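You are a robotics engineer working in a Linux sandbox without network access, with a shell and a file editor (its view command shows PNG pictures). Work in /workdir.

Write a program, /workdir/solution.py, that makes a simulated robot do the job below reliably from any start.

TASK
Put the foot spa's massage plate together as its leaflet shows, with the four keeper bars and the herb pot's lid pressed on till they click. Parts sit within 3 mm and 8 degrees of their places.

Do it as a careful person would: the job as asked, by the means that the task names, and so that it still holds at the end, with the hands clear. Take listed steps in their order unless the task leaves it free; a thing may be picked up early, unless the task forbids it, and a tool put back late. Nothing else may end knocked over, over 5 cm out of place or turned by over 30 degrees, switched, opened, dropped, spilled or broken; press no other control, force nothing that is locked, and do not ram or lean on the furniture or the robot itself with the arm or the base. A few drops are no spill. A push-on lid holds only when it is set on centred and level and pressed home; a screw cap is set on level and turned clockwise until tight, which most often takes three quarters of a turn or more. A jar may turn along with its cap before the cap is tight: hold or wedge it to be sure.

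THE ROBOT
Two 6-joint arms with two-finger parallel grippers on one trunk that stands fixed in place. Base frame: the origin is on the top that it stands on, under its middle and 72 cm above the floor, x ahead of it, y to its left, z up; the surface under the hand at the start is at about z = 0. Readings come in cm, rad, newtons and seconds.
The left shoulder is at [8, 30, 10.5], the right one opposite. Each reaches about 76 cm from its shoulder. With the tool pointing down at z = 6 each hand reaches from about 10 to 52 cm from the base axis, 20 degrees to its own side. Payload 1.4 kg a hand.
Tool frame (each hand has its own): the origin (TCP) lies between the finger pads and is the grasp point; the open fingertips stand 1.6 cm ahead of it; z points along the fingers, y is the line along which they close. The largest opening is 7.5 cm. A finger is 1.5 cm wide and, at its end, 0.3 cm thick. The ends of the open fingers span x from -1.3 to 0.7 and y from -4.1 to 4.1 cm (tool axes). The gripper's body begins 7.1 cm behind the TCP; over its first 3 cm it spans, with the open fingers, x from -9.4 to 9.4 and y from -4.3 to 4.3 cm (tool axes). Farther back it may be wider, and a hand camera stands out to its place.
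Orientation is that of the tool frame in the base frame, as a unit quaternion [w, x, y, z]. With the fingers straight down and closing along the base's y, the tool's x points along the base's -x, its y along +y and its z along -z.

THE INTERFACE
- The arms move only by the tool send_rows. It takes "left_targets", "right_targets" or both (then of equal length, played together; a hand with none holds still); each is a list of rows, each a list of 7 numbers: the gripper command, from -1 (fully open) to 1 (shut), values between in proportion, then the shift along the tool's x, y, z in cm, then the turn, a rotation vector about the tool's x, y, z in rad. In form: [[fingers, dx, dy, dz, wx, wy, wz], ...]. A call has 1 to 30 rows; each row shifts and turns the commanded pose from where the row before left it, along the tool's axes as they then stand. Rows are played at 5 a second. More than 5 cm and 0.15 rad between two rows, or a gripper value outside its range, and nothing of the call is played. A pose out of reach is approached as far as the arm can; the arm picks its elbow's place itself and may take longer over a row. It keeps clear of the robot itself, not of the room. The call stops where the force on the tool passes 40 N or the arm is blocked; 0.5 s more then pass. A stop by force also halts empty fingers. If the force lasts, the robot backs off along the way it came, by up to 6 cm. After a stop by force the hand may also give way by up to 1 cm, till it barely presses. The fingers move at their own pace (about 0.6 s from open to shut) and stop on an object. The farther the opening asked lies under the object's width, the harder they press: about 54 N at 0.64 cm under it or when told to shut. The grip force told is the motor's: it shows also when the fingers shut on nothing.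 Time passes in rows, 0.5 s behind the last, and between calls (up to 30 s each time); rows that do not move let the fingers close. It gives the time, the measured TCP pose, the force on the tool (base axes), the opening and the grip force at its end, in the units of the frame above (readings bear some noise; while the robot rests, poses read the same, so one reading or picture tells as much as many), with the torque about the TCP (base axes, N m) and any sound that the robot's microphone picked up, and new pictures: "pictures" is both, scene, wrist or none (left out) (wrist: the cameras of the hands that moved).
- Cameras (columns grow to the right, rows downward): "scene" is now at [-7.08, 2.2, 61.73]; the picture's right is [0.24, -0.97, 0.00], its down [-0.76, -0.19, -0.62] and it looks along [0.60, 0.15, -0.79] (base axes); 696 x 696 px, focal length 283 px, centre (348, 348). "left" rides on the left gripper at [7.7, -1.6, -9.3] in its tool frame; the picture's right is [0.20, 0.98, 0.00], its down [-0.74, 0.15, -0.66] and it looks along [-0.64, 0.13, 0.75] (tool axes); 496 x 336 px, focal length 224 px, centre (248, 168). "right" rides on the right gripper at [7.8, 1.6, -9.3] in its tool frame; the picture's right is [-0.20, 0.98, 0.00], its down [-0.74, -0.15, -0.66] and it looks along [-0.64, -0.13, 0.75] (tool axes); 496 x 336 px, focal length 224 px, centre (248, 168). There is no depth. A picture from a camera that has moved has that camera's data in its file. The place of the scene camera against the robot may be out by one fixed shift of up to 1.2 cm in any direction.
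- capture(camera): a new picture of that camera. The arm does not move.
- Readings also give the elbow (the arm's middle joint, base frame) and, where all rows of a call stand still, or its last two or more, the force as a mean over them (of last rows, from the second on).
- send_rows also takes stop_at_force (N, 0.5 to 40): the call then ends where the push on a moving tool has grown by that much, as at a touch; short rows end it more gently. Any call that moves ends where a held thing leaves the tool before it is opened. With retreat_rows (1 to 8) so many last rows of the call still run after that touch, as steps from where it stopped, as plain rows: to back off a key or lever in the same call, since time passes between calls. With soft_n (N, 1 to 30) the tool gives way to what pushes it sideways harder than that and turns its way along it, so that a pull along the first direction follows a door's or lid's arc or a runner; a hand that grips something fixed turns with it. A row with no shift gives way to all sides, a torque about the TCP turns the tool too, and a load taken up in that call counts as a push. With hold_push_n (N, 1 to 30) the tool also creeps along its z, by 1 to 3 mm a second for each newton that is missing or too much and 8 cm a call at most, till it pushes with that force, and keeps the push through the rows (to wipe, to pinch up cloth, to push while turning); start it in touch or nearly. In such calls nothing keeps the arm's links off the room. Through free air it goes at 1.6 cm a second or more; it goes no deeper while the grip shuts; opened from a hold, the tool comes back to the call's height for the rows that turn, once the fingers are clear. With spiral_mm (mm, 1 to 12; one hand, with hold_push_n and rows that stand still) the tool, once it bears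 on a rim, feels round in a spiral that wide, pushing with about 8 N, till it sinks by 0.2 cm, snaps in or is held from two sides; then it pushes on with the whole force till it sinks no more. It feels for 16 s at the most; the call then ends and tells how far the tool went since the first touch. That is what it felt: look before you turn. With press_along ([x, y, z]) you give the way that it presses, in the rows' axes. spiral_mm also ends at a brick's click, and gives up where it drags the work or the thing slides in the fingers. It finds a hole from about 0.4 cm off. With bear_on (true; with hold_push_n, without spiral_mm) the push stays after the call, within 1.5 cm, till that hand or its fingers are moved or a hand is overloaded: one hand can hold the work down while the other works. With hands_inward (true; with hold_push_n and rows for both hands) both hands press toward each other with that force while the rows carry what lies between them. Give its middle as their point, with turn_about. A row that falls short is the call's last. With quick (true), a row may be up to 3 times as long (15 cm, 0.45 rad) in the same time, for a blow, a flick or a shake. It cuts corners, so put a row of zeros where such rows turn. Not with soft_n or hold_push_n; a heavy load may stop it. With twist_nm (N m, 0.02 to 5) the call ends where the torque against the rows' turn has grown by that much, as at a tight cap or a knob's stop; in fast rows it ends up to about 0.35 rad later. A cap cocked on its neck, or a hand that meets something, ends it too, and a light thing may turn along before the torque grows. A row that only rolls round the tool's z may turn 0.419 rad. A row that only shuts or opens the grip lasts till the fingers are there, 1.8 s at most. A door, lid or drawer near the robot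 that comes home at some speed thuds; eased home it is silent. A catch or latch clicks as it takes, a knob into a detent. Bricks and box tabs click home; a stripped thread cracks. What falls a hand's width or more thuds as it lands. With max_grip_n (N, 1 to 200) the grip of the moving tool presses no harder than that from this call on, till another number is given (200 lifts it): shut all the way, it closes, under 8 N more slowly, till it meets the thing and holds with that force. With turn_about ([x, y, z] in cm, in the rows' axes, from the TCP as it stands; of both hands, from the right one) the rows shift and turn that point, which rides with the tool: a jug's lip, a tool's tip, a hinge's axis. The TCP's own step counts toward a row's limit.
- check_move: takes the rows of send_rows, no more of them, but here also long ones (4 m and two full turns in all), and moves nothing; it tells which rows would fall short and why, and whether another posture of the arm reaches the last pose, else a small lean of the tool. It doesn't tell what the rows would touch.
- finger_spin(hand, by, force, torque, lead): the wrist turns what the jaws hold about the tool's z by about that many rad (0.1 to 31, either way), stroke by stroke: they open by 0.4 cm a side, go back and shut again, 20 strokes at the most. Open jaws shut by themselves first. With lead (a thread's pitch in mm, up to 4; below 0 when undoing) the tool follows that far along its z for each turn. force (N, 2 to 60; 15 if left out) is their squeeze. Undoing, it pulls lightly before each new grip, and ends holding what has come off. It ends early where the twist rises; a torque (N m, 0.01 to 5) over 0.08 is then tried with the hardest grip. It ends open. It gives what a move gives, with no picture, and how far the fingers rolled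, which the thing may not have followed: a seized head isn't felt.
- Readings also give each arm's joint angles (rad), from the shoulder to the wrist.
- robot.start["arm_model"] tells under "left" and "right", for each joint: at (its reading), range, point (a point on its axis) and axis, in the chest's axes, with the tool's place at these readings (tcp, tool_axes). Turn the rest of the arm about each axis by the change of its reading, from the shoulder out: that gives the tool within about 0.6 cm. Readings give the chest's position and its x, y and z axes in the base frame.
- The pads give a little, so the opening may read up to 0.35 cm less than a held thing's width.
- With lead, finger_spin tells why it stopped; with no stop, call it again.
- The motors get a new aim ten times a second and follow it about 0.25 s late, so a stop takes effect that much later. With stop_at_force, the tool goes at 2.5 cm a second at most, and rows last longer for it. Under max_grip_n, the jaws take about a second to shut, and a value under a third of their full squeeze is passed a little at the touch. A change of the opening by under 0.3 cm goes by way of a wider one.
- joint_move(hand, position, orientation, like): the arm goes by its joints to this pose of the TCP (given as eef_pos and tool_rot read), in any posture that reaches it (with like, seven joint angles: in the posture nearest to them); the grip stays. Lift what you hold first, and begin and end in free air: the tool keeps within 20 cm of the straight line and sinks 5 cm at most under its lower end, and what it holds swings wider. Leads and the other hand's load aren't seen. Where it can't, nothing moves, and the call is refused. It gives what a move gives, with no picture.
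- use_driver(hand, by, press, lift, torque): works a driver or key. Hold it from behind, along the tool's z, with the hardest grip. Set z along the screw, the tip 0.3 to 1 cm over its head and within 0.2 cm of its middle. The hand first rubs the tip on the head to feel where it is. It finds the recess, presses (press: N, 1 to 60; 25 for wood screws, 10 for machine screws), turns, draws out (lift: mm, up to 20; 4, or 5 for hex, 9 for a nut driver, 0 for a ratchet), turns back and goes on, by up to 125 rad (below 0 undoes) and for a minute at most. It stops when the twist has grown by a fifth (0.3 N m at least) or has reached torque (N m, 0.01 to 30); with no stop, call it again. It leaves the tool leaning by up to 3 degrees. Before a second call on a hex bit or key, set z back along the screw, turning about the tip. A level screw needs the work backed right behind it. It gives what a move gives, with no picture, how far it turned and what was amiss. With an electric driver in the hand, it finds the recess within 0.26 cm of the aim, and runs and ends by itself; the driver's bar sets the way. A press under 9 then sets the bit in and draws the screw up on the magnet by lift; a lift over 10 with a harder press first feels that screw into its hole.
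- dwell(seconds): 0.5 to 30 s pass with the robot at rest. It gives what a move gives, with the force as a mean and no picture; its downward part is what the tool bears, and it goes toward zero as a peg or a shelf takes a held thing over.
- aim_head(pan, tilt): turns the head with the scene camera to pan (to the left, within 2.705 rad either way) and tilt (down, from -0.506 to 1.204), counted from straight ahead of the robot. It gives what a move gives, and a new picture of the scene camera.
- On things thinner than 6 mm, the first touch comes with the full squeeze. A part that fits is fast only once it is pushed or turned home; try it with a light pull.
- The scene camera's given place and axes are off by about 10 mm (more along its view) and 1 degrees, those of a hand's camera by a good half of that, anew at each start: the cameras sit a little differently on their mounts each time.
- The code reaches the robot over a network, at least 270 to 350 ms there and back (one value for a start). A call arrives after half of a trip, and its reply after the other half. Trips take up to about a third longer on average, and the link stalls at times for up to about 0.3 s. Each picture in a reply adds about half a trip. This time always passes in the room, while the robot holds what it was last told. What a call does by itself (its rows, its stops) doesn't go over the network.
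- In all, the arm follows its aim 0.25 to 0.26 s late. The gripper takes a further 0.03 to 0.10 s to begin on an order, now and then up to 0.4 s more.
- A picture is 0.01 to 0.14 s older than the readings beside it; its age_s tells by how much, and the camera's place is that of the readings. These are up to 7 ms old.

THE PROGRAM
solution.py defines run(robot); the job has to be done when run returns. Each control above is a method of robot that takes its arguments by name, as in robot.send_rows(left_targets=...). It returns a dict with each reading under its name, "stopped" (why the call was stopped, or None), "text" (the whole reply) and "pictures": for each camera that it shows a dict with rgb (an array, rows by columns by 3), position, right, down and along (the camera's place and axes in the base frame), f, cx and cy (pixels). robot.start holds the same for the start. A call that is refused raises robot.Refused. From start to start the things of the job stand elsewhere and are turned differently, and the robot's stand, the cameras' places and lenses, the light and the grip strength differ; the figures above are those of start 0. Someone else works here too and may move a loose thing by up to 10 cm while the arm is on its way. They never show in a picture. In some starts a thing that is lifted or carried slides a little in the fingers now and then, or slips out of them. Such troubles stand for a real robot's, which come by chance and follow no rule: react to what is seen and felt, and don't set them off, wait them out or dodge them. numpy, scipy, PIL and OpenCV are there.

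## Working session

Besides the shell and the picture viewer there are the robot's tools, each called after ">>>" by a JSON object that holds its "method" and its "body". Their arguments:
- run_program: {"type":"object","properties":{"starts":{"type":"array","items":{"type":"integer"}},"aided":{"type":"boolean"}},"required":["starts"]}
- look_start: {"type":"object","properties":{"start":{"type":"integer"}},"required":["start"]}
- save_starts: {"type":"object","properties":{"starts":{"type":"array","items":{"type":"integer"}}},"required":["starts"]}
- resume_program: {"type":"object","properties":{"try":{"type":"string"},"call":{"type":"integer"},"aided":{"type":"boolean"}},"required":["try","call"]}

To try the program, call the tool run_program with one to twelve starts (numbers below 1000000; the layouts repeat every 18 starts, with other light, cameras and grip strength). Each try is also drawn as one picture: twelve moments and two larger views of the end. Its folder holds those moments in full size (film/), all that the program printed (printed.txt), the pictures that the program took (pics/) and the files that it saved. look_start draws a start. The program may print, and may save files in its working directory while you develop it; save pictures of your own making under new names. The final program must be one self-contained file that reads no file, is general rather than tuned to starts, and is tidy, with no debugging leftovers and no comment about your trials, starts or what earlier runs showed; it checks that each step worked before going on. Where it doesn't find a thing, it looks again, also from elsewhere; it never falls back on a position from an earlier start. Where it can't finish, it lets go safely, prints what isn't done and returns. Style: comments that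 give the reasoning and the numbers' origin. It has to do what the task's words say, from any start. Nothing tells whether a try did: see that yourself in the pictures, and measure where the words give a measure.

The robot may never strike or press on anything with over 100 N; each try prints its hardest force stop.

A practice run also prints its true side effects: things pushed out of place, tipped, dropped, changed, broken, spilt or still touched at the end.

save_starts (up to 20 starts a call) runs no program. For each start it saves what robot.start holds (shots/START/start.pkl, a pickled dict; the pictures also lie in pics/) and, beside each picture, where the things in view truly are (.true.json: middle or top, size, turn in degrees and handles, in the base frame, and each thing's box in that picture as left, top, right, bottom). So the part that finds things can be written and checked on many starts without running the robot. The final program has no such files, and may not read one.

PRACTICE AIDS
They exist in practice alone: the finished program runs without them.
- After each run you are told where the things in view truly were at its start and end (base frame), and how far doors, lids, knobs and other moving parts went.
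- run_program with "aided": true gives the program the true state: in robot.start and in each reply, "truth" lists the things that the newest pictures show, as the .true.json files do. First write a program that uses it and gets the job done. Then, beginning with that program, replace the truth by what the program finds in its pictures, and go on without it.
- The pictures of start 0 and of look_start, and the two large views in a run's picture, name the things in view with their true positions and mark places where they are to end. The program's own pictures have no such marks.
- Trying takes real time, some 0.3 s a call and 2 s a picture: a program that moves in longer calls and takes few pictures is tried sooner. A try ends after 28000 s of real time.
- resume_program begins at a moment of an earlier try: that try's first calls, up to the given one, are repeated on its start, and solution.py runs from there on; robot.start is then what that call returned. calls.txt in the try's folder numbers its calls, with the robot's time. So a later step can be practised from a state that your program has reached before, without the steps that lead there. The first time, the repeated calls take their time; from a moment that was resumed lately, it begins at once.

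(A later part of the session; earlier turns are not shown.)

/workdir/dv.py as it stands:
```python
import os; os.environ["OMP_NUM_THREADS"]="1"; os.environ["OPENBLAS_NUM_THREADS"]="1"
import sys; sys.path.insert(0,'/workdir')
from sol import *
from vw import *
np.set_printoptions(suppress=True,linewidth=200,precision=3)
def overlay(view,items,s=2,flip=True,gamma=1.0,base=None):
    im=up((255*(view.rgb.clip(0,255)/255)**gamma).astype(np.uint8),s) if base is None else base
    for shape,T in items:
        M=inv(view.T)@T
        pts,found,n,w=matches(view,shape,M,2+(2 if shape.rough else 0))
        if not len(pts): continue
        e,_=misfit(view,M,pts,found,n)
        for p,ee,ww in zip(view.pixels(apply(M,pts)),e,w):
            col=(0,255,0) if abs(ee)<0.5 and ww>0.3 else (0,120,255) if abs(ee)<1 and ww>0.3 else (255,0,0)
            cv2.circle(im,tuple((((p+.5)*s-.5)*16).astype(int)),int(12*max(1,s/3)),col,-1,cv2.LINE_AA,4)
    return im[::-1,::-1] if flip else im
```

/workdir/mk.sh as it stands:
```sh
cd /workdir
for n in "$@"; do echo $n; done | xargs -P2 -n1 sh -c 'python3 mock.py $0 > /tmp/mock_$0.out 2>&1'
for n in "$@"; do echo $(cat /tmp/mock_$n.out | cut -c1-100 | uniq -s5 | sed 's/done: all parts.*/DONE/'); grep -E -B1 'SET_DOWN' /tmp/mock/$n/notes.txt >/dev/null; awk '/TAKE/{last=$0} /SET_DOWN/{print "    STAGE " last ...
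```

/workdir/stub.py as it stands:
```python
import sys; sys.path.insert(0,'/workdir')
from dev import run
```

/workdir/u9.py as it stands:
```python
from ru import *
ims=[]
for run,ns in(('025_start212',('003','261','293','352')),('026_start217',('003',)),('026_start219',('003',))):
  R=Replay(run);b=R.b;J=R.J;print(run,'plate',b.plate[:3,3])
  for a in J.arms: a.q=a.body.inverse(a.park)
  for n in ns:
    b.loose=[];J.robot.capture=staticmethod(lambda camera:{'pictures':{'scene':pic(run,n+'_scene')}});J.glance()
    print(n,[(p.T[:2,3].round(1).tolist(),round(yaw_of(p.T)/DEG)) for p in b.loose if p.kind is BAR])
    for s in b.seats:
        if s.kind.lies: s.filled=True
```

```bash
cd /workdir && diff final_024.py sol.py
```

```text
905,906c905,906
<     def __init__(self, robot, side):
<         self.robot, self.side = robot, side
---
>     def __init__(self, robot, side, both):
>         self.robot, self.side, self.both = robot, side, both
924,926d923
<         heard = str(reply.get("heard"))
<         self.snaps += heard.count("snap")
<         self.pops += heard.count("pop")
954a952,954
>             heard = str(reply.get("heard"))
>             self.snaps += heard.count("snap")
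>             self.pops += heard.count("pop")
957c957,959
<                 self.aim, self.trail = self.reading, np.zeros(6)     # the robot does the same
---
>                 for arm in self.both:    # the robot then goes on from the measured poses, also of the idle hand
>                     arm.read(reply)
>                     arm.aim, arm.trail = arm.reading, np.zeros(6)
971a974,977
>         # Rows are relative, so the aim is only reckoned.  In free air, friction keeps the hand no
>         # farther from it than this; what is more is an error of the reckoning.
>         most = np.repeat([0.55, 0.025], 3)
>         self.aim = nudged(self.reading, np.clip(twist_between(self.reading, self.aim), -most, most))
1169a1176
> VIVID = {BROWN: "brown", ORANGE: "orange", TEAL: "teal", POT: "green"}     # the colours that only one kind has
1229a1237,1245
> def slid(tint, place, yaw):
>     """A bar's place, slid along it to where its whole length covers most of the tint."""
>     steps = np.arange(-15, 15.1, CELL)
>     line = place + np.outer(steps, rot(EZ * yaw)[:, 0])
>     values = sample(np.float32(tint)[..., None], (line - TABLE[0, 0])[:, [1, 0]] / CELL).ravel().clip(0)
>     cover = np.convolve(values, np.abs(steps) < 7.5, "same") * CELL
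>     return line[np.argmax(cover - 0.2 * np.abs(steps))]      # no slide for a small gain
> 
> 
1325,1326c1341
<         """Marks the seats near that place for a look, but for those of later steps and those that are locked."""
<         locks = [(seat.T, seat.kind.size) for seat in self.filled() if seat.kind.clicks]
---
>         """Marks the seats near that place for a look, but for those of later steps."""
1329c1344,1355
<                 seat.doubted = not seat.filled or clearance(seat.T[None], seat.kind.balls, locks)[0] > 0.5
---
>                 seat.doubted = True
> 
>     def doubted(self):
>         """The seats that need a look.  What lies under a part that has clicked is in place, and half hidden."""
>         locks = [(seat.T, seat.kind.size) for seat in self.filled() if seat.kind.clicks]
>         return [seat for seat in self.seats
>                 if seat.doubted and (not seat.filled or clearance(seat.T[None], seat.kind.balls, locks)[0] > 0.5)]
> 
>     def seat_at(self, part):
>         """The seat of its kind in which the part lies, well or askew, if any."""
>         near = (seat for seat in self.seats if seat.kind is part.kind and norm((seat.T - part.T)[:3, 3]) < 0.9)
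>         return next(near, None)
1381,1382c1407
<                 found = blobs(seen * sum(weight * tint[colour] for colour, weight in looks.items()),
<                               np.where(seen, plain, 0.6), kind, self.missing(kind) + 2)
---
>                 own = sum(weight * tint[colour] for colour, weight in looks.items())
1384c1409,1411
<                 for score, place, yaw in found:
---
>                 for score, place, yaw in blobs(seen * own, np.where(seen, plain, 0.6), kind, self.missing(kind) + 2):
>                     if kind is BAR:      # what it lacks in length lies where the view is blocked
>                         place = slid(np.where(seen, own, 0.5), place, yaw)
1529a1557,1559
>         # Only colour tells the rollers apart.  Shade and mirroring lend a part a quarter of another's at most.
>         if sum(tint[name].mean() for other, name in VIVID.items() if other is not kind) > 0.5:
>             return False
1622c1652,1653
<         self.arms = [Arm(robot, side) for side in ("left", "right")]
---
>         self.arms = []
>         self.arms += [Arm(robot, side, self.arms) for side in ("left", "right")]
1876c1907,1908
<                 return T
---
>                 if norm((arm.tool - T)[:2, 3]) < 0.2:        # the chamfers make up for so much
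>                     return T
2077,2078c2109,2111
<         # Whatever has fallen on the plate is cleared first.
<         parts = [part for part in bench.loose if bench.on_plate(part.T[:3, 3])] or parts
---
>         # Whatever has fallen on the plate is cleared first, then what lies askew in a seat, from the top down.
>         fallen = sorted((part for part in bench.loose if bench.on_plate(part.T[:3, 3])), key=lambda part: -part.T[2, 3])
>         parts = [part for part in fallen if not bench.seat_at(part)] or fallen[:1] or parts
2083,2087c2116,2120
<         for seat in bench.seats:         # it may have fallen into its seat
<             if seat.kind is part.kind and not seat.balks and bench.is_on(seat, part.T):
<                 seat.filled = True
<                 bench.loose.remove(part)
<                 return
---
>         seat = bench.seat_at(part)       # it may have fallen into its seat, or be one that was put there
>         if seat and (seat.filled or not seat.balks and bench.is_on(seat, part.T)):
>             seat.filled = True
>             bench.loose.remove(part)
>             return
2115,2118c2148,2150
<         if any(seat.doubted for seat in bench.seats):
<             for seat in bench.seats:
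<                 if seat.doubted:
<                     self.inspect(seat)
---
>         if bench.doubted():
>             for seat in bench.doubted():
>                 self.inspect(seat)
```

```bash
cd /workdir && time python3 u9.py; cat ru.py; sed -n 1160,1250p sol.py
```

```text
025_start212 plate [43.801 -0.44   0.9  ]
003 [([29.8, -20.1], 93), ([26.6, 21.1], 78), ([23.8, -20.1], 87), ([17.4, 20.1], 102)]
261 [([29.8, -20.1], 93), ([12.5, 28.4], 102)]
293 [([12.5, 28.4], 102)]
352 [([12.5, 28.4], 102)]
026_start217 plate [46.906 -8.09   0.9  ]
003 [([34.4, -19.0], 99), ([29.1, 9.0], 129), ([16.7, -24.7], 102), ([25.3, -8.0], 72)]
026_start219 plate [46.097 -4.096  0.9  ]
003 [([26.6, 15.8], 90), ([24.3, -0.5], 144), ([12.1, 5.3], 96), ([17.1, -21.9], 3)]
"""replay of an unlogged run from its pictures"""
from dv import *; import json,glob,pickle
from PIL import Image
def pic(run,name):
    d=json.load(open(f'/workdir/runs/{run}/pics/{name}.json'));d['rgb']=np.array(Image.open(f'/workdir/runs/{run}/pics/{name}.png').convert('RGB'));return d
def names(run): return sorted(f.split('/')[-1][:-4] for f in glob.glob(f'/workdir/runs/{run}/pics/*.png'))
class Replay:
    def __init__(s,run):
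        s.run=run;st=pickle.load(open(f'/workdir/shots/{run.split("start")[1]}/start.pkl','rb'))
        s.J=Job(type('R',(),{'start':st,'Refused':KeyError}));v=View(pic(run,'002_scene'));P=find_plate(v);s.J.bench=s.b=Bench(P);s.J.scene=v.T;s.J.white=white_of(v,P)
        s.told={a.side:inv(a.reading)@View(st['pictures'][a.side]).told for a in s.J.arms}
    def look(s,name,width=OPEN):
        p=pic(s.run,name);a=s.J.arms['right' in name];a.reading=View(p).told@inv(s.told[a.side]);a.q=a.body.inverse(a.reading);a.width=width;a.aim=a.reading;a.residual=np.zeros(6)
        a.look=lambda:a.view(p,width);return a,s.b.look(a)
    def calibrate(s):
        for side in('left','right'):
            for n in [n for n in names(s.run) if side in n][1:5]: s.look(n)
    "orange": ((0.54, -0.68, -0.85), (0.09, 0.18, 0.4)),
    "teal": ((-0.65, 0.05, -1), (0.16, 0.06, 0.4)),
    "green": ((-0.26, -0.55, -1.1), (0.08, 0.14, 0.45)),
    "dark": ((0.09, -0.02, -1.25), (0.07, 0.07, 0.35)),
    "grey": ((0, 0.04, -0.45), (0.05, 0.05, 0.3)),
    "white": ((0, 0, 0.08), (0.04, 0.05, 0.17)),
    "mat": ((-0.19, 0.01, -0.55), (0.04, 0.04, 0.3)),
    "wood": ((0.17, -0.24, -0.4), (0.06, 0.11, 0.3)),
    "glare on wood": ((0.09, -0.09, 0), (0.035, 0.05, 0.17)),
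    "green cloth": ((-0.55, -0.2, -0.9), (0.12, 0.07, 0.4)),
    "yellow cloth": ((0.05, -0.8, -0.7), (0.06, 0.2, 0.4)),
    "blue cloth": ((-0.3, 0.3, -0.5), (0.1, 0.1, 0.4))}
# How much each colour speaks for a kind, the most distinct kinds first.  The herbs are dark, and
# a bar has a grey sheen.
LOOKS = {BROWN: {"brown": 1}, ORANGE: {"orange": 1, "brown": 0.3}, TEAL: {"teal": 1}, POT: {"green": 1.2, "dark": 0.3},
         LID: {"white": 1.1}, BAR: {"dark": 1, "grey": 0.9}, PUMICE: {"grey": 1, "dark": 0.6, "white": 0.6}}
VIVID = {BROWN: "brown", ORANGE: "orange", TEAL: "teal", POT: "green"}     # the colours that only one kind has


def from_above(view, height):
    return sample(view.rgb, view.pixels(apply(inv(view.T), TABLE + EZ * height))).clip(0)


def stencil_axes(reach, yaw):
    """For each cell of a square stencil, its place in a frame that is turned by yaw."""
    u, v = np.mgrid[-reach:reach + CELL / 2:CELL, -reach:reach + CELL / 2:CELL]
    return u * np.cos(yaw) + v * np.sin(yaw), v * np.cos(yaw) - u * np.sin(yaw)


def filtered(image, stencil):
    return cv2.filter2D(np.float32(image), -1, np.float32(stencil), borderType=cv2.BORDER_CONSTANT)


def find_plate(view):
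    """The plate's pose, or None.  The view's camera is corrected so that it sees the plate there."""
    top = np.log(from_above(view, MAT) + 10)
    green = top[..., 1] - top[..., 0]
    green = np.clip(green - np.median(green), 0, 0.25)       # the mat is greener than the wood
    guesses = []
    for yaw in np.arange(-30, 31, 2.5) * DEG:
        x, y = stencil_axes(42, yaw)
        outside, plate = off_board(x, y), (np.abs(x) < 8.5) & (np.abs(y) < 13)
        mat, rest = (outside < -0.7) & ~plate, (-0.7 < outside) & (outside < 2) | plate
        score = filtered(green, mat / mat.sum() - rest / rest.sum())
        guesses.append((score.max(), yawed(TABLE.reshape(-1, 3)[score.argmax()] + EZ * MAT, yaw)))
    guess = max(guesses, key=lambda guess: guess[0])[1]
    eye = view.T[:3, 3]
    guesses = [nudged(guess, np.r_[unit(guess[:3, 3] - eye) * depth, EZ * yaw * DEG])
               for depth in (-3, -1.5, 0, 1.5, 3) for yaw in (-1.5, 0, 1.5)]
    fit = locate(view, BOARD, guess, spread(2, 2), guesses, 14, 8)
    if fit.share < 0.6:
        return None
    # The board lies level on the table, so its seeming tilt and height are the camera's errors.
    x, y, _ = eye + turn_between(fit.T[:3, 2], EZ) @ (fit.T[:3, 3] - eye)
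    plate = yawed((x, y, MAT), yaw_of(fit.T))
    view.T = plate @ inv(fit.T) @ view.T
    return plate


def white_of(view, plate):
    """The colour of the plate's lit floor in this picture."""
    points = np.array(list(itertools.product(range(-7, 8), range(-10, 11), [SLAB])), float)
    M = inv(view.T) @ plate
    colours = sample(view.rgb, view.pixels(apply(M, points[view.shows(PLATE, M, points)])))
    return np.median(colours[colours.sum(axis=1) >= np.median(colours.sum(axis=1))], axis=0)


def tints(top, white):
    """For each colour of the palette, how likely each cell is to show it."""
    log = np.log(top / np.float32(white) + 0.03)
    features = np.dstack([log[..., 0] - log[..., 1], log[..., 2] - log[..., 1], log.mean(axis=2)])
    likely = {name: (1 + (((features - np.float32(mean)) / np.float32(sigma)) ** 2).sum(axis=2) / 6) ** -4.5
              / np.float32(np.prod(sigma)) for name, (mean, sigma) in PALETTE.items()}
    total = sum(likely.values())
    return {name: value / total for name, value in likely.items()}


def slid(tint, place, yaw):
    """A bar's place, slid along it to where its whole length covers most of the tint."""
    steps = np.arange(-15, 15.1, CELL)
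    line = place + np.outer(steps, rot(EZ * yaw)[:, 0])
    values = sample(np.float32(tint)[..., None], (line - TABLE[0, 0])[:, [1, 0]] / CELL).ravel().clip(0)
    cover = np.convolve(values, np.abs(steps) < 7.5, "same") * CELL
    return line[np.argmax(cover - 0.2 * np.abs(steps))]      # no slide for a small gain


def blobs(tint, plain, kind, count):
    """The best (score, place, yaw) of patches that have the kind's size and tint, and plain ground all round."""
    a, b, r, h = kind.size
    a, b, r = (h, r, 0) if kind.lies else (a, b, r)
    yaws = np.arange(0, 180, 180 if r else 3 if kind is BAR else 15) * DEG
real	0m14.447s
user	0m14.202s
sys	0m0.228s
```

```bash
cd /workdir && sed -n 1,330p sol.py
```

```text
"""Puts the foot spa's massage plate together in the order of its leaflet.

The scene camera finds the plate and the loose parts by colour.  The arms' readings are off by more
than the parts' clearances, so each hand's camera fits a model of the plate to its pictures, which
tells where the hand truly is, and a model of the part, which tells how that lies in the fingers.
Each part is lined up over its seat and lowered, or pressed till it clicks, and then looked at.
After a slip, a miss or a stop, the table is surveyed again and the step is repeated.
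"""
import copy
import functools
import itertools

import cv2
import numpy as np
from scipy.spatial import ConvexHull
from scipy.spatial.transform import Rotation

# --------------------------------------------------------------------------------------
# Poses: 4 x 4 matrices, lengths in cm.
# --------------------------------------------------------------------------------------

EX, EY, EZ = np.eye(3)
DEG = np.pi / 180
inv = np.linalg.inv
norm = np.linalg.norm


def unit(v):
    return v / (norm(v, axis=-1, keepdims=True) + 1e-12)


def rot(vector):
    return cv2.Rodrigues(np.asarray(vector, float))[0]


def rotvec(R):
    return Rotation.from_matrix(R).as_rotvec()


def pose(p=(0, 0, 0), R=np.eye(3)):
    T = np.eye(4)
    T[:3, :3], T[:3, 3] = R, p
    return T


def apply(T, points):
    return np.asarray(points, float) @ T[:3, :3].T + T[:3, 3]


def shifted(T, shift):
    T = np.array(T)
    T[..., :3, 3] += shift
    return T


def nudged(T, twist):
    """T shifted by twist[:3] and turned about its own origin by twist[3:] (outer axes)."""
    return pose(T[:3, 3] + twist[:3], rot(twist[3:]) @ T[:3, :3])


def twist_between(A, B):
    """The twist that nudges A to B; either may be a row of poses."""
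    turn = rotvec(B[..., :3, :3] @ np.swapaxes(A[..., :3, :3], -1, -2))
    return np.concatenate([B[..., :3, 3] - A[..., :3, 3], turn], axis=-1)


def turn_between(a, b):
    """The least turn that takes direction a to direction b."""
    axis = np.cross(a, b)
    return rot(unit(axis) * np.arctan2(norm(axis), a @ b))


def yawed(p, yaw):
    return pose(p, rot(EZ * yaw))


def yaw_of(T):
    return np.arctan2(T[1, 0], T[0, 0])


# --------------------------------------------------------------------------------------
# Model fitting: a thing's pose from the edges and dark spots that it shows in a picture.
# --------------------------------------------------------------------------------------


def edge_rows(points, along, bright):
    return np.hstack(np.broadcast_arrays(points, along, bright))


def arc_rows(middle, radius, bright, count, arc):
    a = arc[0] + (np.arange(count) + 0.5) / count * (arc[1] - arc[0])
    out = np.c_[np.cos(a), np.sin(a), 0 * a]
    return edge_rows(middle + radius * out, np.cross(EZ, out), -bright * out)


class Shape:
    """What a thing shows (edges, outlines of round parts, dark spots) and what it hides."""

    def __init__(self, rough=0.0, filter_=None):
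        self.edges = np.zeros((0, 9))    # point, direction, way to the brighter side
        self.folds = np.zeros((0, 15))   # the same, and the normals of the two faces that meet there
        self.spots = np.zeros((0, 4))    # middle, radius
        self.cones, self.caps, self.solids = [], [], []
        self.rough = rough               # by how many cm the true outline may stray from this one
        self.filter = filter_            # weights of red, green and blue that show the thing best

    def add(self, other, T):
        """Takes in another shape, one without round sides, that stands at the pose T."""
        def placed(rows):
            vectors = rows.reshape(len(rows), -1, 3) @ T[:3, :3].T
            vectors[:, 0] += T[:3, 3]
            return vectors.reshape(rows.shape)
        self.edges = np.vstack([self.edges, placed(other.edges)])
        self.folds = np.vstack([self.folds, placed(other.folds)])
        self.spots = np.vstack([self.spots, np.c_[placed(other.spots[:, :3]), other.spots[:, 3]]])
        self.solids += [planes @ inv(T) for planes in other.solids]

    def line(self, a, b, bright=(0, 0, 0), count=None):
        a, b = np.array(a, float), np.array(b, float)
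        count = count or max(2, round(norm(b - a) / 0.35))
        points = a + np.outer((np.arange(count) + 0.5) / count, b - a)
        self.edges = np.vstack([self.edges, edge_rows(points, unit(b - a), bright)])

    def fold(self, a, b, first, second, bright, count):
        """An edge between two faces of one colour: it counts only where it is outline."""
        points = np.linspace(a, b, count)
        rows = edge_rows(points, unit(points[-1] - points[0]), bright * (first + second))
        self.folds = np.vstack([self.folds, np.hstack([rows, np.tile(np.r_[first, second], (count, 1))])])

    def circle(self, middle, radius, bright=0, count=40, arc=(0, 2 * np.pi)):
        """A level circle; bright is 1 where its inside is the brighter side, -1 for its outside."""
        self.edges = np.vstack([self.edges, arc_rows(middle, radius, bright, count, arc)])

    def cone(self, middle, low, high, bright=0, count=4):
        """The two outlines of an upright cone's side, between two (height, radius) pairs."""
        self.cones.append((np.array(middle, float), low, high, bright, count))

    def solid(self, corners):
        self.solids.append(np.unique(ConvexHull(corners).equations.round(5), axis=0))

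    def box(self, xs, ys, zs):
        self.solid(list(itertools.product(xs, ys, zs)))

    def drum(self, middle, *levels):
        """An upright round solid through (height, radius) pairs."""
        a = np.arange(20) * np.pi / 10
        self.solid([(middle[0] + r * np.cos(t), middle[1] + r * np.sin(t), z)
                    for z, r in levels for t in a])

    def edges_from(self, eye):
        """All edge samples, with the outlines of round parts as they are seen from that point."""
        facing = (self.folds[:, 9:].reshape(-1, 2, 3) * (eye - self.folds[:, None, :3])).sum(axis=2) > 0
        parts = [self.edges, self.folds[facing[:, 0] != facing[:, 1], :9]]
        for middle, (z0, r0), (z1, r1), bright, count in self.cones:
            e, slope = eye - np.r_[middle, z0], (r1 - r0) / (z1 - z0)
            swing = np.arccos(np.clip((r0 + slope * e[2]) / (norm(e[:2]) + 1e-9), -1, 1))
            t = (np.arange(count) + 0.5) / count
            for a in np.arctan2(e[1], e[0]) + np.array([-swing, swing]):
                out = np.array([np.cos(a), np.sin(a), 0])
                points = np.r_[middle, 0] + np.outer(r0 + t * (r1 - r0), out) + np.outer(z0 + t * (z1 - z0), EZ)
                parts.append(edge_rows(points, unit(EZ + slope * out), -bright * out))
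        for z, near, far, bright in self.caps:       # a drum's end: only half of its circle is outline
            facing = (eye[2] - z) * z > 0
            a = np.arctan2(eye[1], eye[0]) + np.pi * facing
            parts.append(arc_rows((0, 0, z), near if facing else far, bright, 24, (a - 1.4, a + 1.4)))
        return np.vstack(parts)

    def hides(self, eye, points, grow):
        """Which points lie behind the solids, grown by that much (all in the shape's frame)."""
        if not self.solids or not len(points):
            return np.zeros(len(points), bool)
        planes = np.vstack(self.solids)
        first = np.cumsum([0] + [len(s) for s in self.solids[:-1]])
        rate = (points - eye) @ planes[:, :3].T
        rate[np.abs(rate) < 1e-9] = 1e-9
        t = (grow - planes[:, 3] - planes[:, :3] @ eye) / rate
        enter = np.maximum.reduceat(np.where(rate < 0, t, 0), first, axis=1)
        leave = np.minimum.reduceat(np.where(rate > 0, t, 1), first, axis=1)
        return (enter < leave).any(axis=1)


class View:
    """One picture, the camera's pose, and the things that may stand in front of others."""

    def __init__(self, picture, T=None, screens=()):
        self.rgb = cv2.GaussianBlur(picture["rgb"].astype(np.float32), (0, 0), 0.6)
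        self.cache = {}
        self.f = picture["f"]
        self.centre = np.array([picture["cx"], picture["cy"]]) - 0.5
        axes = np.array([picture["right"], picture["down"], picture["along"]]).T
        self.told = pose(picture["position"], Rotation.from_matrix(axes).as_matrix())
        self.T = self.told if T is None else T
        self.screens = list(screens)     # (shape, pose in the camera's frame, margin)

    def image(self, shape):
        """The picture through the shape's filter."""
        if shape.filter is None:
            return self.rgb
        if shape.filter not in self.cache:
            self.cache[shape.filter] = np.maximum(self.rgb @ np.float32(shape.filter), 0)[..., None].repeat(3, axis=2)
        return self.cache[shape.filter]

    def pixels(self, points):
        """Pixels of points given in the camera's frame."""
        return self.f * points[..., :2] / np.maximum(points[..., 2:], 0.1) + self.centre

    def inside(self, points, border=3):
        uv = self.pixels(points)
        size = np.array(self.rgb.shape[1::-1]) - 1
        return (points[:, 2] > 2) & (uv > border).all(axis=1) & (uv < size - border).all(axis=1)

    def shows(self, shape, M, points):
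        """Which of a shape's points can be seen; M is its pose in the camera's frame."""
        seen = self.inside(apply(M, points))
        for other, N, grow in [(shape, M, -0.03)] + self.screens:
            to_other = inv(N)
            seen[seen] = ~other.hides(to_other[:3, 3], apply(to_other @ M, points[seen]), grow)
        return seen

    def outline(self, shape, M):
        """The visible edge samples: rows, pixels, normals in the picture and whether those
        point to the brighter side (1) or that isn't known (0)."""
        rows = shape.edges_from(inv(M)[:3, 3])
        rows = rows[self.shows(shape, M, rows[:, :3])]
        uv = self.pixels(apply(M, rows[:, :3]))
        along = self.pixels(apply(M, rows[:, :3] + 0.01 * rows[:, 3:6])) - uv
        normal = unit(along)[:, ::-1] * [1, -1]
        across = self.pixels(apply(M, rows[:, :3] + 0.01 * rows[:, 6:9])) - uv
        side = np.sign((across * normal).sum(axis=1))
        normal[side < 0] *= -1
        return rows, uv, normal, np.abs(side)


def sample(image, uv):
    """The picture's values between its pixels."""
    flat = uv.reshape(len(uv), -1, 2).astype(np.float32)
    values = cv2.remap(image, flat, None, cv2.INTER_CUBIC, borderMode=cv2.BORDER_REPLICATE)
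    return values.reshape(uv.shape[:-1] + image.shape[2:])


def find_edges(image, uv, normal, signed, reach):
    """Across each sample, the offset in pixels of the likeliest colour step, and its strength."""
    steps = np.arange(-reach - 1, reach + 1.01, 0.5)
    along = normal[:, ::-1] * [1, -1]
    grid = (uv[:, None, None] + steps[None, :, None, None] * normal[:, None, None]
            + np.array([-1, 0, 1])[None, None, :, None] * along[:, None, None])
    profile = sample(image, grid).mean(axis=2)
    slope = profile[:, 2:] - profile[:, :-2]
    size = norm(slope, axis=2) / np.sqrt(3)
    size[(signed[:, None] > 0) & (slope.sum(axis=2) < 0)] = 0
    left, mid, right = size[:, :-2], size[:, 1:-1], size[:, 2:]
    where = steps[2:-2] + 0.25 * (left - right) / np.minimum(left - 2 * mid + right, -1e-6)
    # Contrast counts relative to the brightness, so that edges in shadow weigh as much.
    strength = mid / (20 + profile.mean(axis=2)[:, 2:-2])
    liking = np.where((mid >= left) & (mid > right), np.sqrt(strength), 0)
    best = (liking * np.exp(-0.5 * (np.clip(where, -99, 99) / (0.6 * reach)) ** 2)).argmax(axis=1)
    each = np.arange(len(uv))
    return where[each, best], liking[each, best] ** 2


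def find_spots(image, uv, radius, reach):
    """The middle of the dark spot nearest to each pixel, and how much darker than its rim it is."""
    found, depth = uv.copy(), np.zeros(len(uv))
    for i, (at, r) in enumerate(zip(uv, radius)):
        half = int(reach + 2 * r + 4)
        patch = cv2.getRectSubPix(image, (2 * half + 1, 2 * half + 1), tuple(at.round()))
        log = np.log(patch.mean(axis=2) + 10)
        dark = cv2.GaussianBlur(log, (0, 0), 1.1 * r + 0.6) - cv2.GaussianBlur(log, (0, 0), 0.55 * r + 0.2)
        y, x = np.mgrid[-half:half + 1, -half:half + 1]
        peaks = (dark == cv2.dilate(dark, np.ones((3, 3)))) & (np.hypot(x, y) <= reach + 0.8)
        liking = np.where(peaks, dark * np.exp(-0.5 * (x * x + y * y) / (reach + 1) ** 2), 0)
        v, u = np.unravel_index(liking.argmax(), liking.shape)
        if liking[v, u] > 0:
            near = np.hypot(x - x[v, u], y - y[v, u]) <= 1.2 * r + 1
            mass = np.maximum(dark - 0.4 * dark[v, u], 0) * near
            found[i] = at.round() + [(mass * x).sum() / mass.sum(), (mass * y).sum() / mass.sum()]
            depth[i] = dark[v, u]
    return found, depth


def matches(view, shape, M, reach):
    """Pairs of model and picture: (model points, pixels, normals, weights)."""
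    rows, uv, normal, signed = view.outline(shape, M)
    out = [(np.zeros((0, 3)), np.zeros((0, 2)), np.zeros((0, 2)), np.zeros(0))]
    if len(rows):
        offset, strength = find_edges(view.image(shape), uv, normal, signed, reach)
        # Below 1 % of contrast a step is grain; from 5 % on it is a sure edge.
        weight = np.clip((strength - 0.01) / 0.04, 0, 1)
        out.append((rows[:, :3], uv + np.where(weight > 0, offset, 0)[:, None] * normal, normal, weight))
    spots = shape.spots
    if len(spots):
        rim = spots[:, None, :3] + spots[:, None, 3:] * np.array([EX, -EX, EY, -EY])
        spots = spots[view.shows(shape, M, rim.reshape(-1, 3)).reshape(-1, 4).all(axis=1)]
    if len(spots):
        points = apply(M, spots[:, :3])
        found, depth = find_spots(view.rgb, view.pixels(points), 0.85 * view.f * spots[:, 3] / points[:, 2], reach)
        # A spot's middle averages over its whole rim: it is worth about four edge samples.
        weight = 4 * np.clip((depth - 0.03) / 0.05, 0, 1)
        for normal in np.eye(2):
            out.append((spots[:, :3], found, np.tile(normal, (len(spots), 1)), weight))
    return [np.concatenate(column) for column in zip(*out)]


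def misfit(view, M, points, found, normal):
    """Distances in pixels, and their rates for a twist of M in the camera's axes."""
    X = apply(M, points)
    error = ((view.pixels(X) - found) * normal).sum(axis=1)
    rate = np.c_[normal, -(normal * X[:, :2]).sum(axis=1) / X[:, 2]] * (view.f / X[:, 2:])
    return error, np.c_[rate, np.cross(X - M[:3, 3], rate)]


def spread(shift, turn, axes=np.eye(3)):
    """The information matrix of a pose that is known to so many cm and degrees along these axes."""
    sigma = np.r_[np.ones(3) * shift, np.ones(3) * turn * DEG]
    B = np.kron(np.eye(2), axes)
    return B @ np.diag(sigma ** -2.0) @ B.T


def lever(T, point):
    """The matrix that turns a twist of the pose T into the same twist taken at that point."""
    return np.block([[np.eye(3), np.cross(np.eye(3), T[:3, 3] - point)], [np.zeros((3, 3)), np.eye(3)]])


class Fit:
    """A fitted pose T, the share of its visible samples that the picture bears out, and their number."""

    def __init__(self, T, share, count, information):
        self.T, self.share, self.count, self.information = T, share, count, information
        self.merit = share * count ** 0.25       # of two equally clean fits, the one that explains more is the likelier
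        self.is_sure = share > 0.8 and count > 40
```

```bash
cd /workdir && grep -n "Arm(" mock.py dv.py stub.py dev.py | head; time bash mk.sh 2 6
```

```text
--- 2 13 [261] DONE cpu 26 sim 565 calls 261
    STAGE 181 t386 TAKE keeper bar right [22.0 -39.5 0.6] tilt 7 pitch -7 side 1 roll -9 gap 1.2 at -2.5
--- 6 13 [270] DONE cpu 26 sim 612 calls 270
    STAGE 188 t425 TAKE keeper bar left [53.3 26.4 0.6] tilt 7 pitch 7 side 2 roll 16 gap 1.2 at -6.0
real	0m26.540s
user	0m52.367s
sys	0m0.132s
```

```bash
cd /workdir && sed -n 890,1160p sol.py
```

```text
OPEN = 7.5                           # the fingers' largest opening
GRIP_N = 30                          # enough to press a part home by friction, which takes under 15 N


class Trouble(Exception):
    """A step did not work out; the caller may try again."""


def way_out(T):
    """Halfway between back and up, in the plane in which the fingers slide past what lies between them."""
    y = T[..., :3, 1]
    return unit(unit(EZ - y[..., 2:] * y) - T[..., :3, 2])


class Arm:
    def __init__(self, robot, side, both):
        self.robot, self.side, self.both = robot, side, both
        self.body = Body(robot.start, side)
        self.snaps = self.pops = 0       # how often a part was heard to click on, and to come off
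        self.read(robot.start)
        self.aim, self.opening = self.reading, OPEN
        self.trail = np.zeros(6)         # by how much the aim leads the reading in a slow descent
        self.residual = np.zeros(6)      # by how much the last sighting corrects the body model here
        self.load, self.hold = None, None    # the part in the fingers, and its pose in the tool's frame
        self.failures = []               # tool poses at which something went wrong
        self.mount = self.find_mount(View(robot.start["pictures"][side]))
        self.white = None                # the plate's colour in this camera
        self.park = self.leaning((16, 54 * np.sign(self.body.base[1, 3]), 14), 5 * DEG, 0)

    def read(self, reply):
        w, x, y, z = reply[self.side + "_tool_rot"]
        self.reading = pose(reply[self.side + "_eef_pos"], Rotation.from_quat([x, y, z, w]).as_matrix())
        self.q = self.body.inverse(self.reading)
        self.width = reply[self.side + "_gripper_width"]

    def find_mount(self, view):
        """The camera's true pose on the hand, from where it sees the open fingers."""
        view.T = inv(self.reading) @ view.told
        guesses = [pose(view.T[:3, 2] * depth) for depth in np.arange(-1.6, 1.7, 0.4)]
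        return inv(locate(view, hand_shape(OPEN), np.eye(4), spread(0.9, 0.6), guesses, 50, 9).T) @ view.T

    @property
    def tool(self):
        return nudged(self.body.true_pose(self.q), self.residual)

    def leaning(self, place, pitch, roll):
        """The tool pointing down, pitched outward from the arm's foot and rolled about its axis."""
        x, y = np.array(place[:2]) - self.body.base[:2, 3]
        return pose(place, rot(EZ * np.arctan2(y, x)) @ rot(-EY * pitch) @ rot(EZ * roll) @ DOWN)

    def rows(self, aims):
        steps = inv([self.aim] + aims[:-1]) @ aims
        fingers = np.full(len(steps), 1 - 2 * self.opening / OPEN)
        return {self.side + "_targets": np.c_[fingers, steps[:, :3, 3], rotvec(steps[:, :3, :3])].tolist()}

    def play(self, aims, **options):
        """Sends the aims, and gives the last reply."""
        for first in range(0, len(aims), 30):
            some = aims[first:first + 30]
            reply = self.robot.send_rows(**self.rows(some), **options)
            self.read(reply)
            self.aim = some[-1]
            heard = str(reply.get("heard"))
            self.snaps += heard.count("snap")
            self.pops += heard.count("pop")
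            short = "out of reach" in reply["text"]
            if short or reply["stopped"]:
                for arm in self.both:    # the robot then goes on from the measured poses, also of the idle hand
                    arm.read(reply)
                    arm.aim, arm.trail = arm.reading, np.zeros(6)
            if self.load and self.width < self.load.kind.width - 0.5:
                raise Trouble(f"the {self.load.kind.name} slipped out of the fingers")
            if reply["stopped"]:
                raise Trouble(reply["stopped"])
            if short and norm(twist_between(self.reading, some[-1]) / np.repeat([2, 0.2], 3)) > 1:
                raise Trouble(f"the {self.side} hand fell short")
        return reply

    def view(self, picture, opening):
        return View(picture, self.tool @ self.mount, [(hand_shape(round(opening, 1)), inv(self.mount), 0.15)])

    def look(self):
        """A picture from the hand at rest."""
        picture = self.play([self.aim], pictures="wrist")["pictures"][self.side]
        # Rows are relative, so the aim is only reckoned.  In free air, friction keeps the hand no
        # farther from it than this; what is more is an error of the reckoning.
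        most = np.repeat([0.55, 0.025], 3)
        self.aim = nudged(self.reading, np.clip(twist_between(self.reading, self.aim), -most, most))
        return self.view(picture, self.width)

    def set_fingers(self, opening):
        self.opening = min(opening, OPEN)
        self.play([self.aim] * 4, max_grip_n=GRIP_N)

    def aim_for(self, T):
        return nudged(self.body.forward(self.body.angles_for(nudged(T, -self.residual))), self.trail)

    def line(self, *legs):
        """Aims along straight lines; each leg is a pose and the cm that a row takes toward it."""
        aims = [self.aim]
        for T, pace in legs:
            start = aims[-1]
            twist = twist_between(start, self.aim_for(T))
            count = int(max(norm(twist[:3]) / pace, norm(twist[3:]) / (0.1 * min(pace, 1))) + 0.999) or 1
            aims += [nudged(start, twist * (k + 1) / count) for k in range(count)]
        return aims[1:]

    def glide(self, *legs):
        aims = self.line(*legs)
        self.play(aims + aims[-1:])

    def is_at(self, T, within):
        """Height counts little: the joints stick and slip by up to 3 mm that way, which does no harm."""
        miss = twist_between(self.tool, T)
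        return norm(miss[:2]) < within and abs(miss[2]) < 0.3 and norm(miss[3:]) < 20 * DEG * within

    def settle(self, T, within):
        """Brings the tool to T despite the joints' friction.

        The arm trails its aim by about the same amount whenever it has come slowly straight down.
        So it comes down to T, and hops up and comes down again with that amount added.
        """
        most = np.repeat([0.9, 0.06], 3)         # more than this is a touch, not friction
        for _ in range(4):
            top = shifted(T, 0.6 * EZ)
            self.glide((top, 0.7), (top, 1), (T, 0.21))
            self.trail = np.clip(twist_between(self.reading, self.aim), -most, most)
            if self.is_at(T, within):
                break

    def sink(self, T):
        """Where the joints have stuck short of T, aims lower, by what adds 10 N at the most."""
        for level in (0.35, 0.7):
            if self.tool[2, 3] - T[2, 3] > 0.2:
                self.glide((shifted(T, -level * EZ), 0.2))

    def balls(self):
        balls = hand_balls(max(self.width, self.opening))
        if self.load:
            own = self.load.kind.balls
            balls = np.vstack([balls, np.c_[apply(self.hold, own[:, :3]), own[:, 3]]])
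        return balls

    def leeway(self, q, blocks):
        """For each row of joint angles, how far the wrist is from the blocks, and the guard from stopping the hand."""
        poses, joints = self.body.forward(q), self.body.joints(q)
        points = GUARD[:, :3] @ poses[:, :3, :3].transpose(0, 2, 1) + (poses[:, :3, 3] - joints[:, 0])[:, None]
        link = (joints[:, 1] - joints[:, 0])[:, None]
        along = np.clip((points * link).sum(axis=2) / (link * link).sum(axis=2), 0, 1)[..., None]
        own = (norm(points - along * link, axis=2) - GUARD[:, 3]).min(axis=1) - UPPER_ARM
        return np.min([own, clearance(poses, GUARD, GUARDED), clearance(self.body.wrist(q), WRIST, blocks)], axis=0)

    def sweep(self, stops):
        """Joint angles along straight lines in joint space, in steps that one row may take."""
        path = [stops[0]]
        for a, b in zip(stops, stops[1:]):
            poses = self.body.forward(np.linspace(a, b, 9))
            steps = twist_between(poses[:-1], poses[1:])
            count = int(8 * max(norm(steps[:, :3], axis=1).max() / 3, norm(steps[:, 3:], axis=1).max() / 0.135)) + 1
            path += list(np.linspace(a, b, count + 1)[1:])
            if norm(b - a) > 0.02:
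                path.append(b)           # the arm follows late, and would cut the corner

    def route(self, T, blocks, clutter):
        """Aims to T: up, across and down, as low as keeps 1.5 cm from everything.

        Near the robot itself, the hand first draws away toward the middle of its workspace.
        """
        body, balls = self.body, self.balls()
        first, last = body.inverse(self.aim), body.angles_for(T)
        ends = np.array([body.true_pose(first), T])
        wanted = min(1.5, clearance(ends, balls, blocks).min() - 0.1)
        leeway_wanted = min(1, self.leeway(np.array([first, last]), blocks).min() - 0.1)
        near = norm(twist_between(*ends) / np.repeat([6, 0.7], 3)) < 1
        routes = []
        for detour, height in itertools.product((False, True), (0, 8, 10, 12, 14, 17)):
            raised = shifted(ends, np.outer(np.maximum(height - ends[:, 2, 3], 0), EZ))
            high = list(np.clip(body.angles_for(raised), body.limits[:, 0] + 0.04, body.limits[:, 1] - 0.04))
            if detour:
                middle = self.leaning((30, 0.6 * body.base[1, 3], max(height, 14)), 10 * DEG, 0)
                high.insert(1, np.r_[body.inverse(middle)[:5], (first[5] + last[5]) / 2])
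            path = self.sweep([first, *high, last])
            gap = min(clearance(body.true_pose(path), balls, blocks).min() - wanted,
                      self.leeway(path, blocks).min() - leeway_wanted,
                      0 if near else clearance(body.true_pose(self.sweep(high)), balls, clutter).min())
            routes.append((gap, path[1:]))
            if gap >= 0:
                break
        return list(body.forward(max(routes, key=lambda route: route[0])[1]))

    def travel(self, T, blocks, clutter):
        aims = self.route(T, blocks, clutter)
        self.trail, self.residual = self.trail * np.r_[EZ, 0, 0, 0], np.zeros(6)
        self.play(aims)

    def is_allowed(self, standoff, T, blocks, clutter):
        """Asks the robot whether the hand may come to T, with 5 mm to spare all round, and lift from there."""
        aims = self.route(standoff, blocks, clutter)
        aims = aims[::-1][::len(aims) // 23 + 1][::-1]
        aims += [self.aim_for(shifted(T, 0.5 * way)) for way in (0 * EX, EX, EY, -EX, -EY, 9 * EZ)]
        return "fall short" not in self.robot.check_move(**self.rows(aims))["text"]


# --------------------------------------------------------------------------------------
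# Choosing grips.
# --------------------------------------------------------------------------------------

STANDOFF = 4.5                       # the hand looks from this far before it reaches for a part
TAKE_GAP, LEAVE_GAP = 1.2, 0.6       # how much wider than a part the fingers come, and go
ROLL = 57 * DEG                      # a bar tipped past 45 degrees falls on its next face
ROLL_GAP = 1.2                       # so much wider, the fingers let it turn over between them
# The tool poses in which the fingertips touch the origin from above.
FINGERTIP = np.array([spin @ grip for spin in spins_about_z(24) for grip in grips_at([(0, 0, 0)])])


def awkwardness(arm, poses, openings, ground, blocks, near=None):
    """A cost for coming down to each tool pose, where the fingers take these openings; inf if it can't be done.

    Each term is about 1 where its matter begins to be a nuisance.
    """
    body, flat = arm.body, poses.reshape(-1, 4, 4)
    cost = np.full(len(flat), np.inf)
    out = way_out(flat)
    q, raised, lifted = (body.angles_for(shifted(flat, way * STANDOFF)) for way in (0, out, EZ))
    slack = np.min([body.slack(angles) for angles in (q, raised, lifted)], axis=0)
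    tilt = np.arccos(np.clip(-flat[:, 2, 2], -1, 1))
    can = np.flatnonzero((slack > 0) & (tilt < 62 * DEG))
    balls = np.unique(np.vstack([hand_balls(opening) for opening in openings]), axis=0)
    if len(can):
        over = clearance(flat[can], balls, ground)
        can, over = can[over > 0], over[over > 0]
    if len(can):
        T = flat[can]
        gap = np.min([clearance(T, balls, blocks), clearance(shifted(T, out[can] * 1.5), balls, blocks),
                      clearance(shifted(T, out[can] * STANDOFF), hand_balls(OPEN), ground + blocks)], axis=0)
        leeway = np.min([arm.leeway(angles[can], blocks) for angles in (q, raised, lifted)], axis=0)
        # The camera judges places best when it looks down steeply.
        slant = np.arccos(unit(T[:, :3, :3] @ arm.mount[:3, 3])[:, 2])
        total = ((tilt[can] / (25 * DEG)) ** 2 + (0.25 / (slack[can] + 0.05)) ** 2
                 + 0.3 / (np.maximum(gap, 0) + 0.05) + 60 * np.maximum(-gap, 0)
                 + np.maximum(2 - over / 0.15, 0) ** 2 + np.maximum(2.5 - leeway, 0) ** 2
                 + (np.maximum(slant - 42 * DEG, 0) / (12 * DEG)) ** 2)
        for failure in arm.failures:     # another try is made in another way
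            total += 6 * np.exp(-((twist_between(T, failure) / np.repeat([4, 0.4], 3)) ** 2).sum(axis=1))
        if near is not None:             # no change of mind for a small gain
            total += np.minimum(norm(twist_between(T, near)[:, 3:], axis=1) / 0.3, 2)
        # As a last resort, a finger may brush past something.
        cost[can] = np.where((gap > -0.25) & (leeway > -0.5), total, np.inf)
    return cost.reshape(poses.shape[:-2])


def best_grips(arm, kind, T, grips, gap, ground, blocks, near=None):
    """For each grip on a part at T: the least cost over the part's spins, and that tool pose."""
    poses = T @ kind.spins @ grips[:, None]
    cost = awkwardness(arm, poses, [kind.width, kind.width + gap], ground, blocks, near)
    return cost.min(axis=1), poses[np.arange(len(cost)), cost.argmin(axis=1)]


# --------------------------------------------------------------------------------------
# Survey: finding the board and the loose parts by colour, in pictures redrawn from above.
# --------------------------------------------------------------------------------------

CELL = 0.25                          # about one pixel of the scene camera
TABLE = np.stack(np.meshgrid(np.arange(0, 78, CELL), np.arange(-62, 62, CELL), [0], indexing="ij"), axis=-1)[:, :, 0]

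# Measured colours as log(red / green), log(blue / green) and log(brightness), each relative to
# the plate's white, which takes out a camera's cast: (means, spreads).
PALETTE = {
    "brown": ((0.37, -0.31, -1.3), (0.08, 0.1, 0.4)),
    "orange": ((0.54, -0.68, -0.85), (0.09, 0.18, 0.4)),
```

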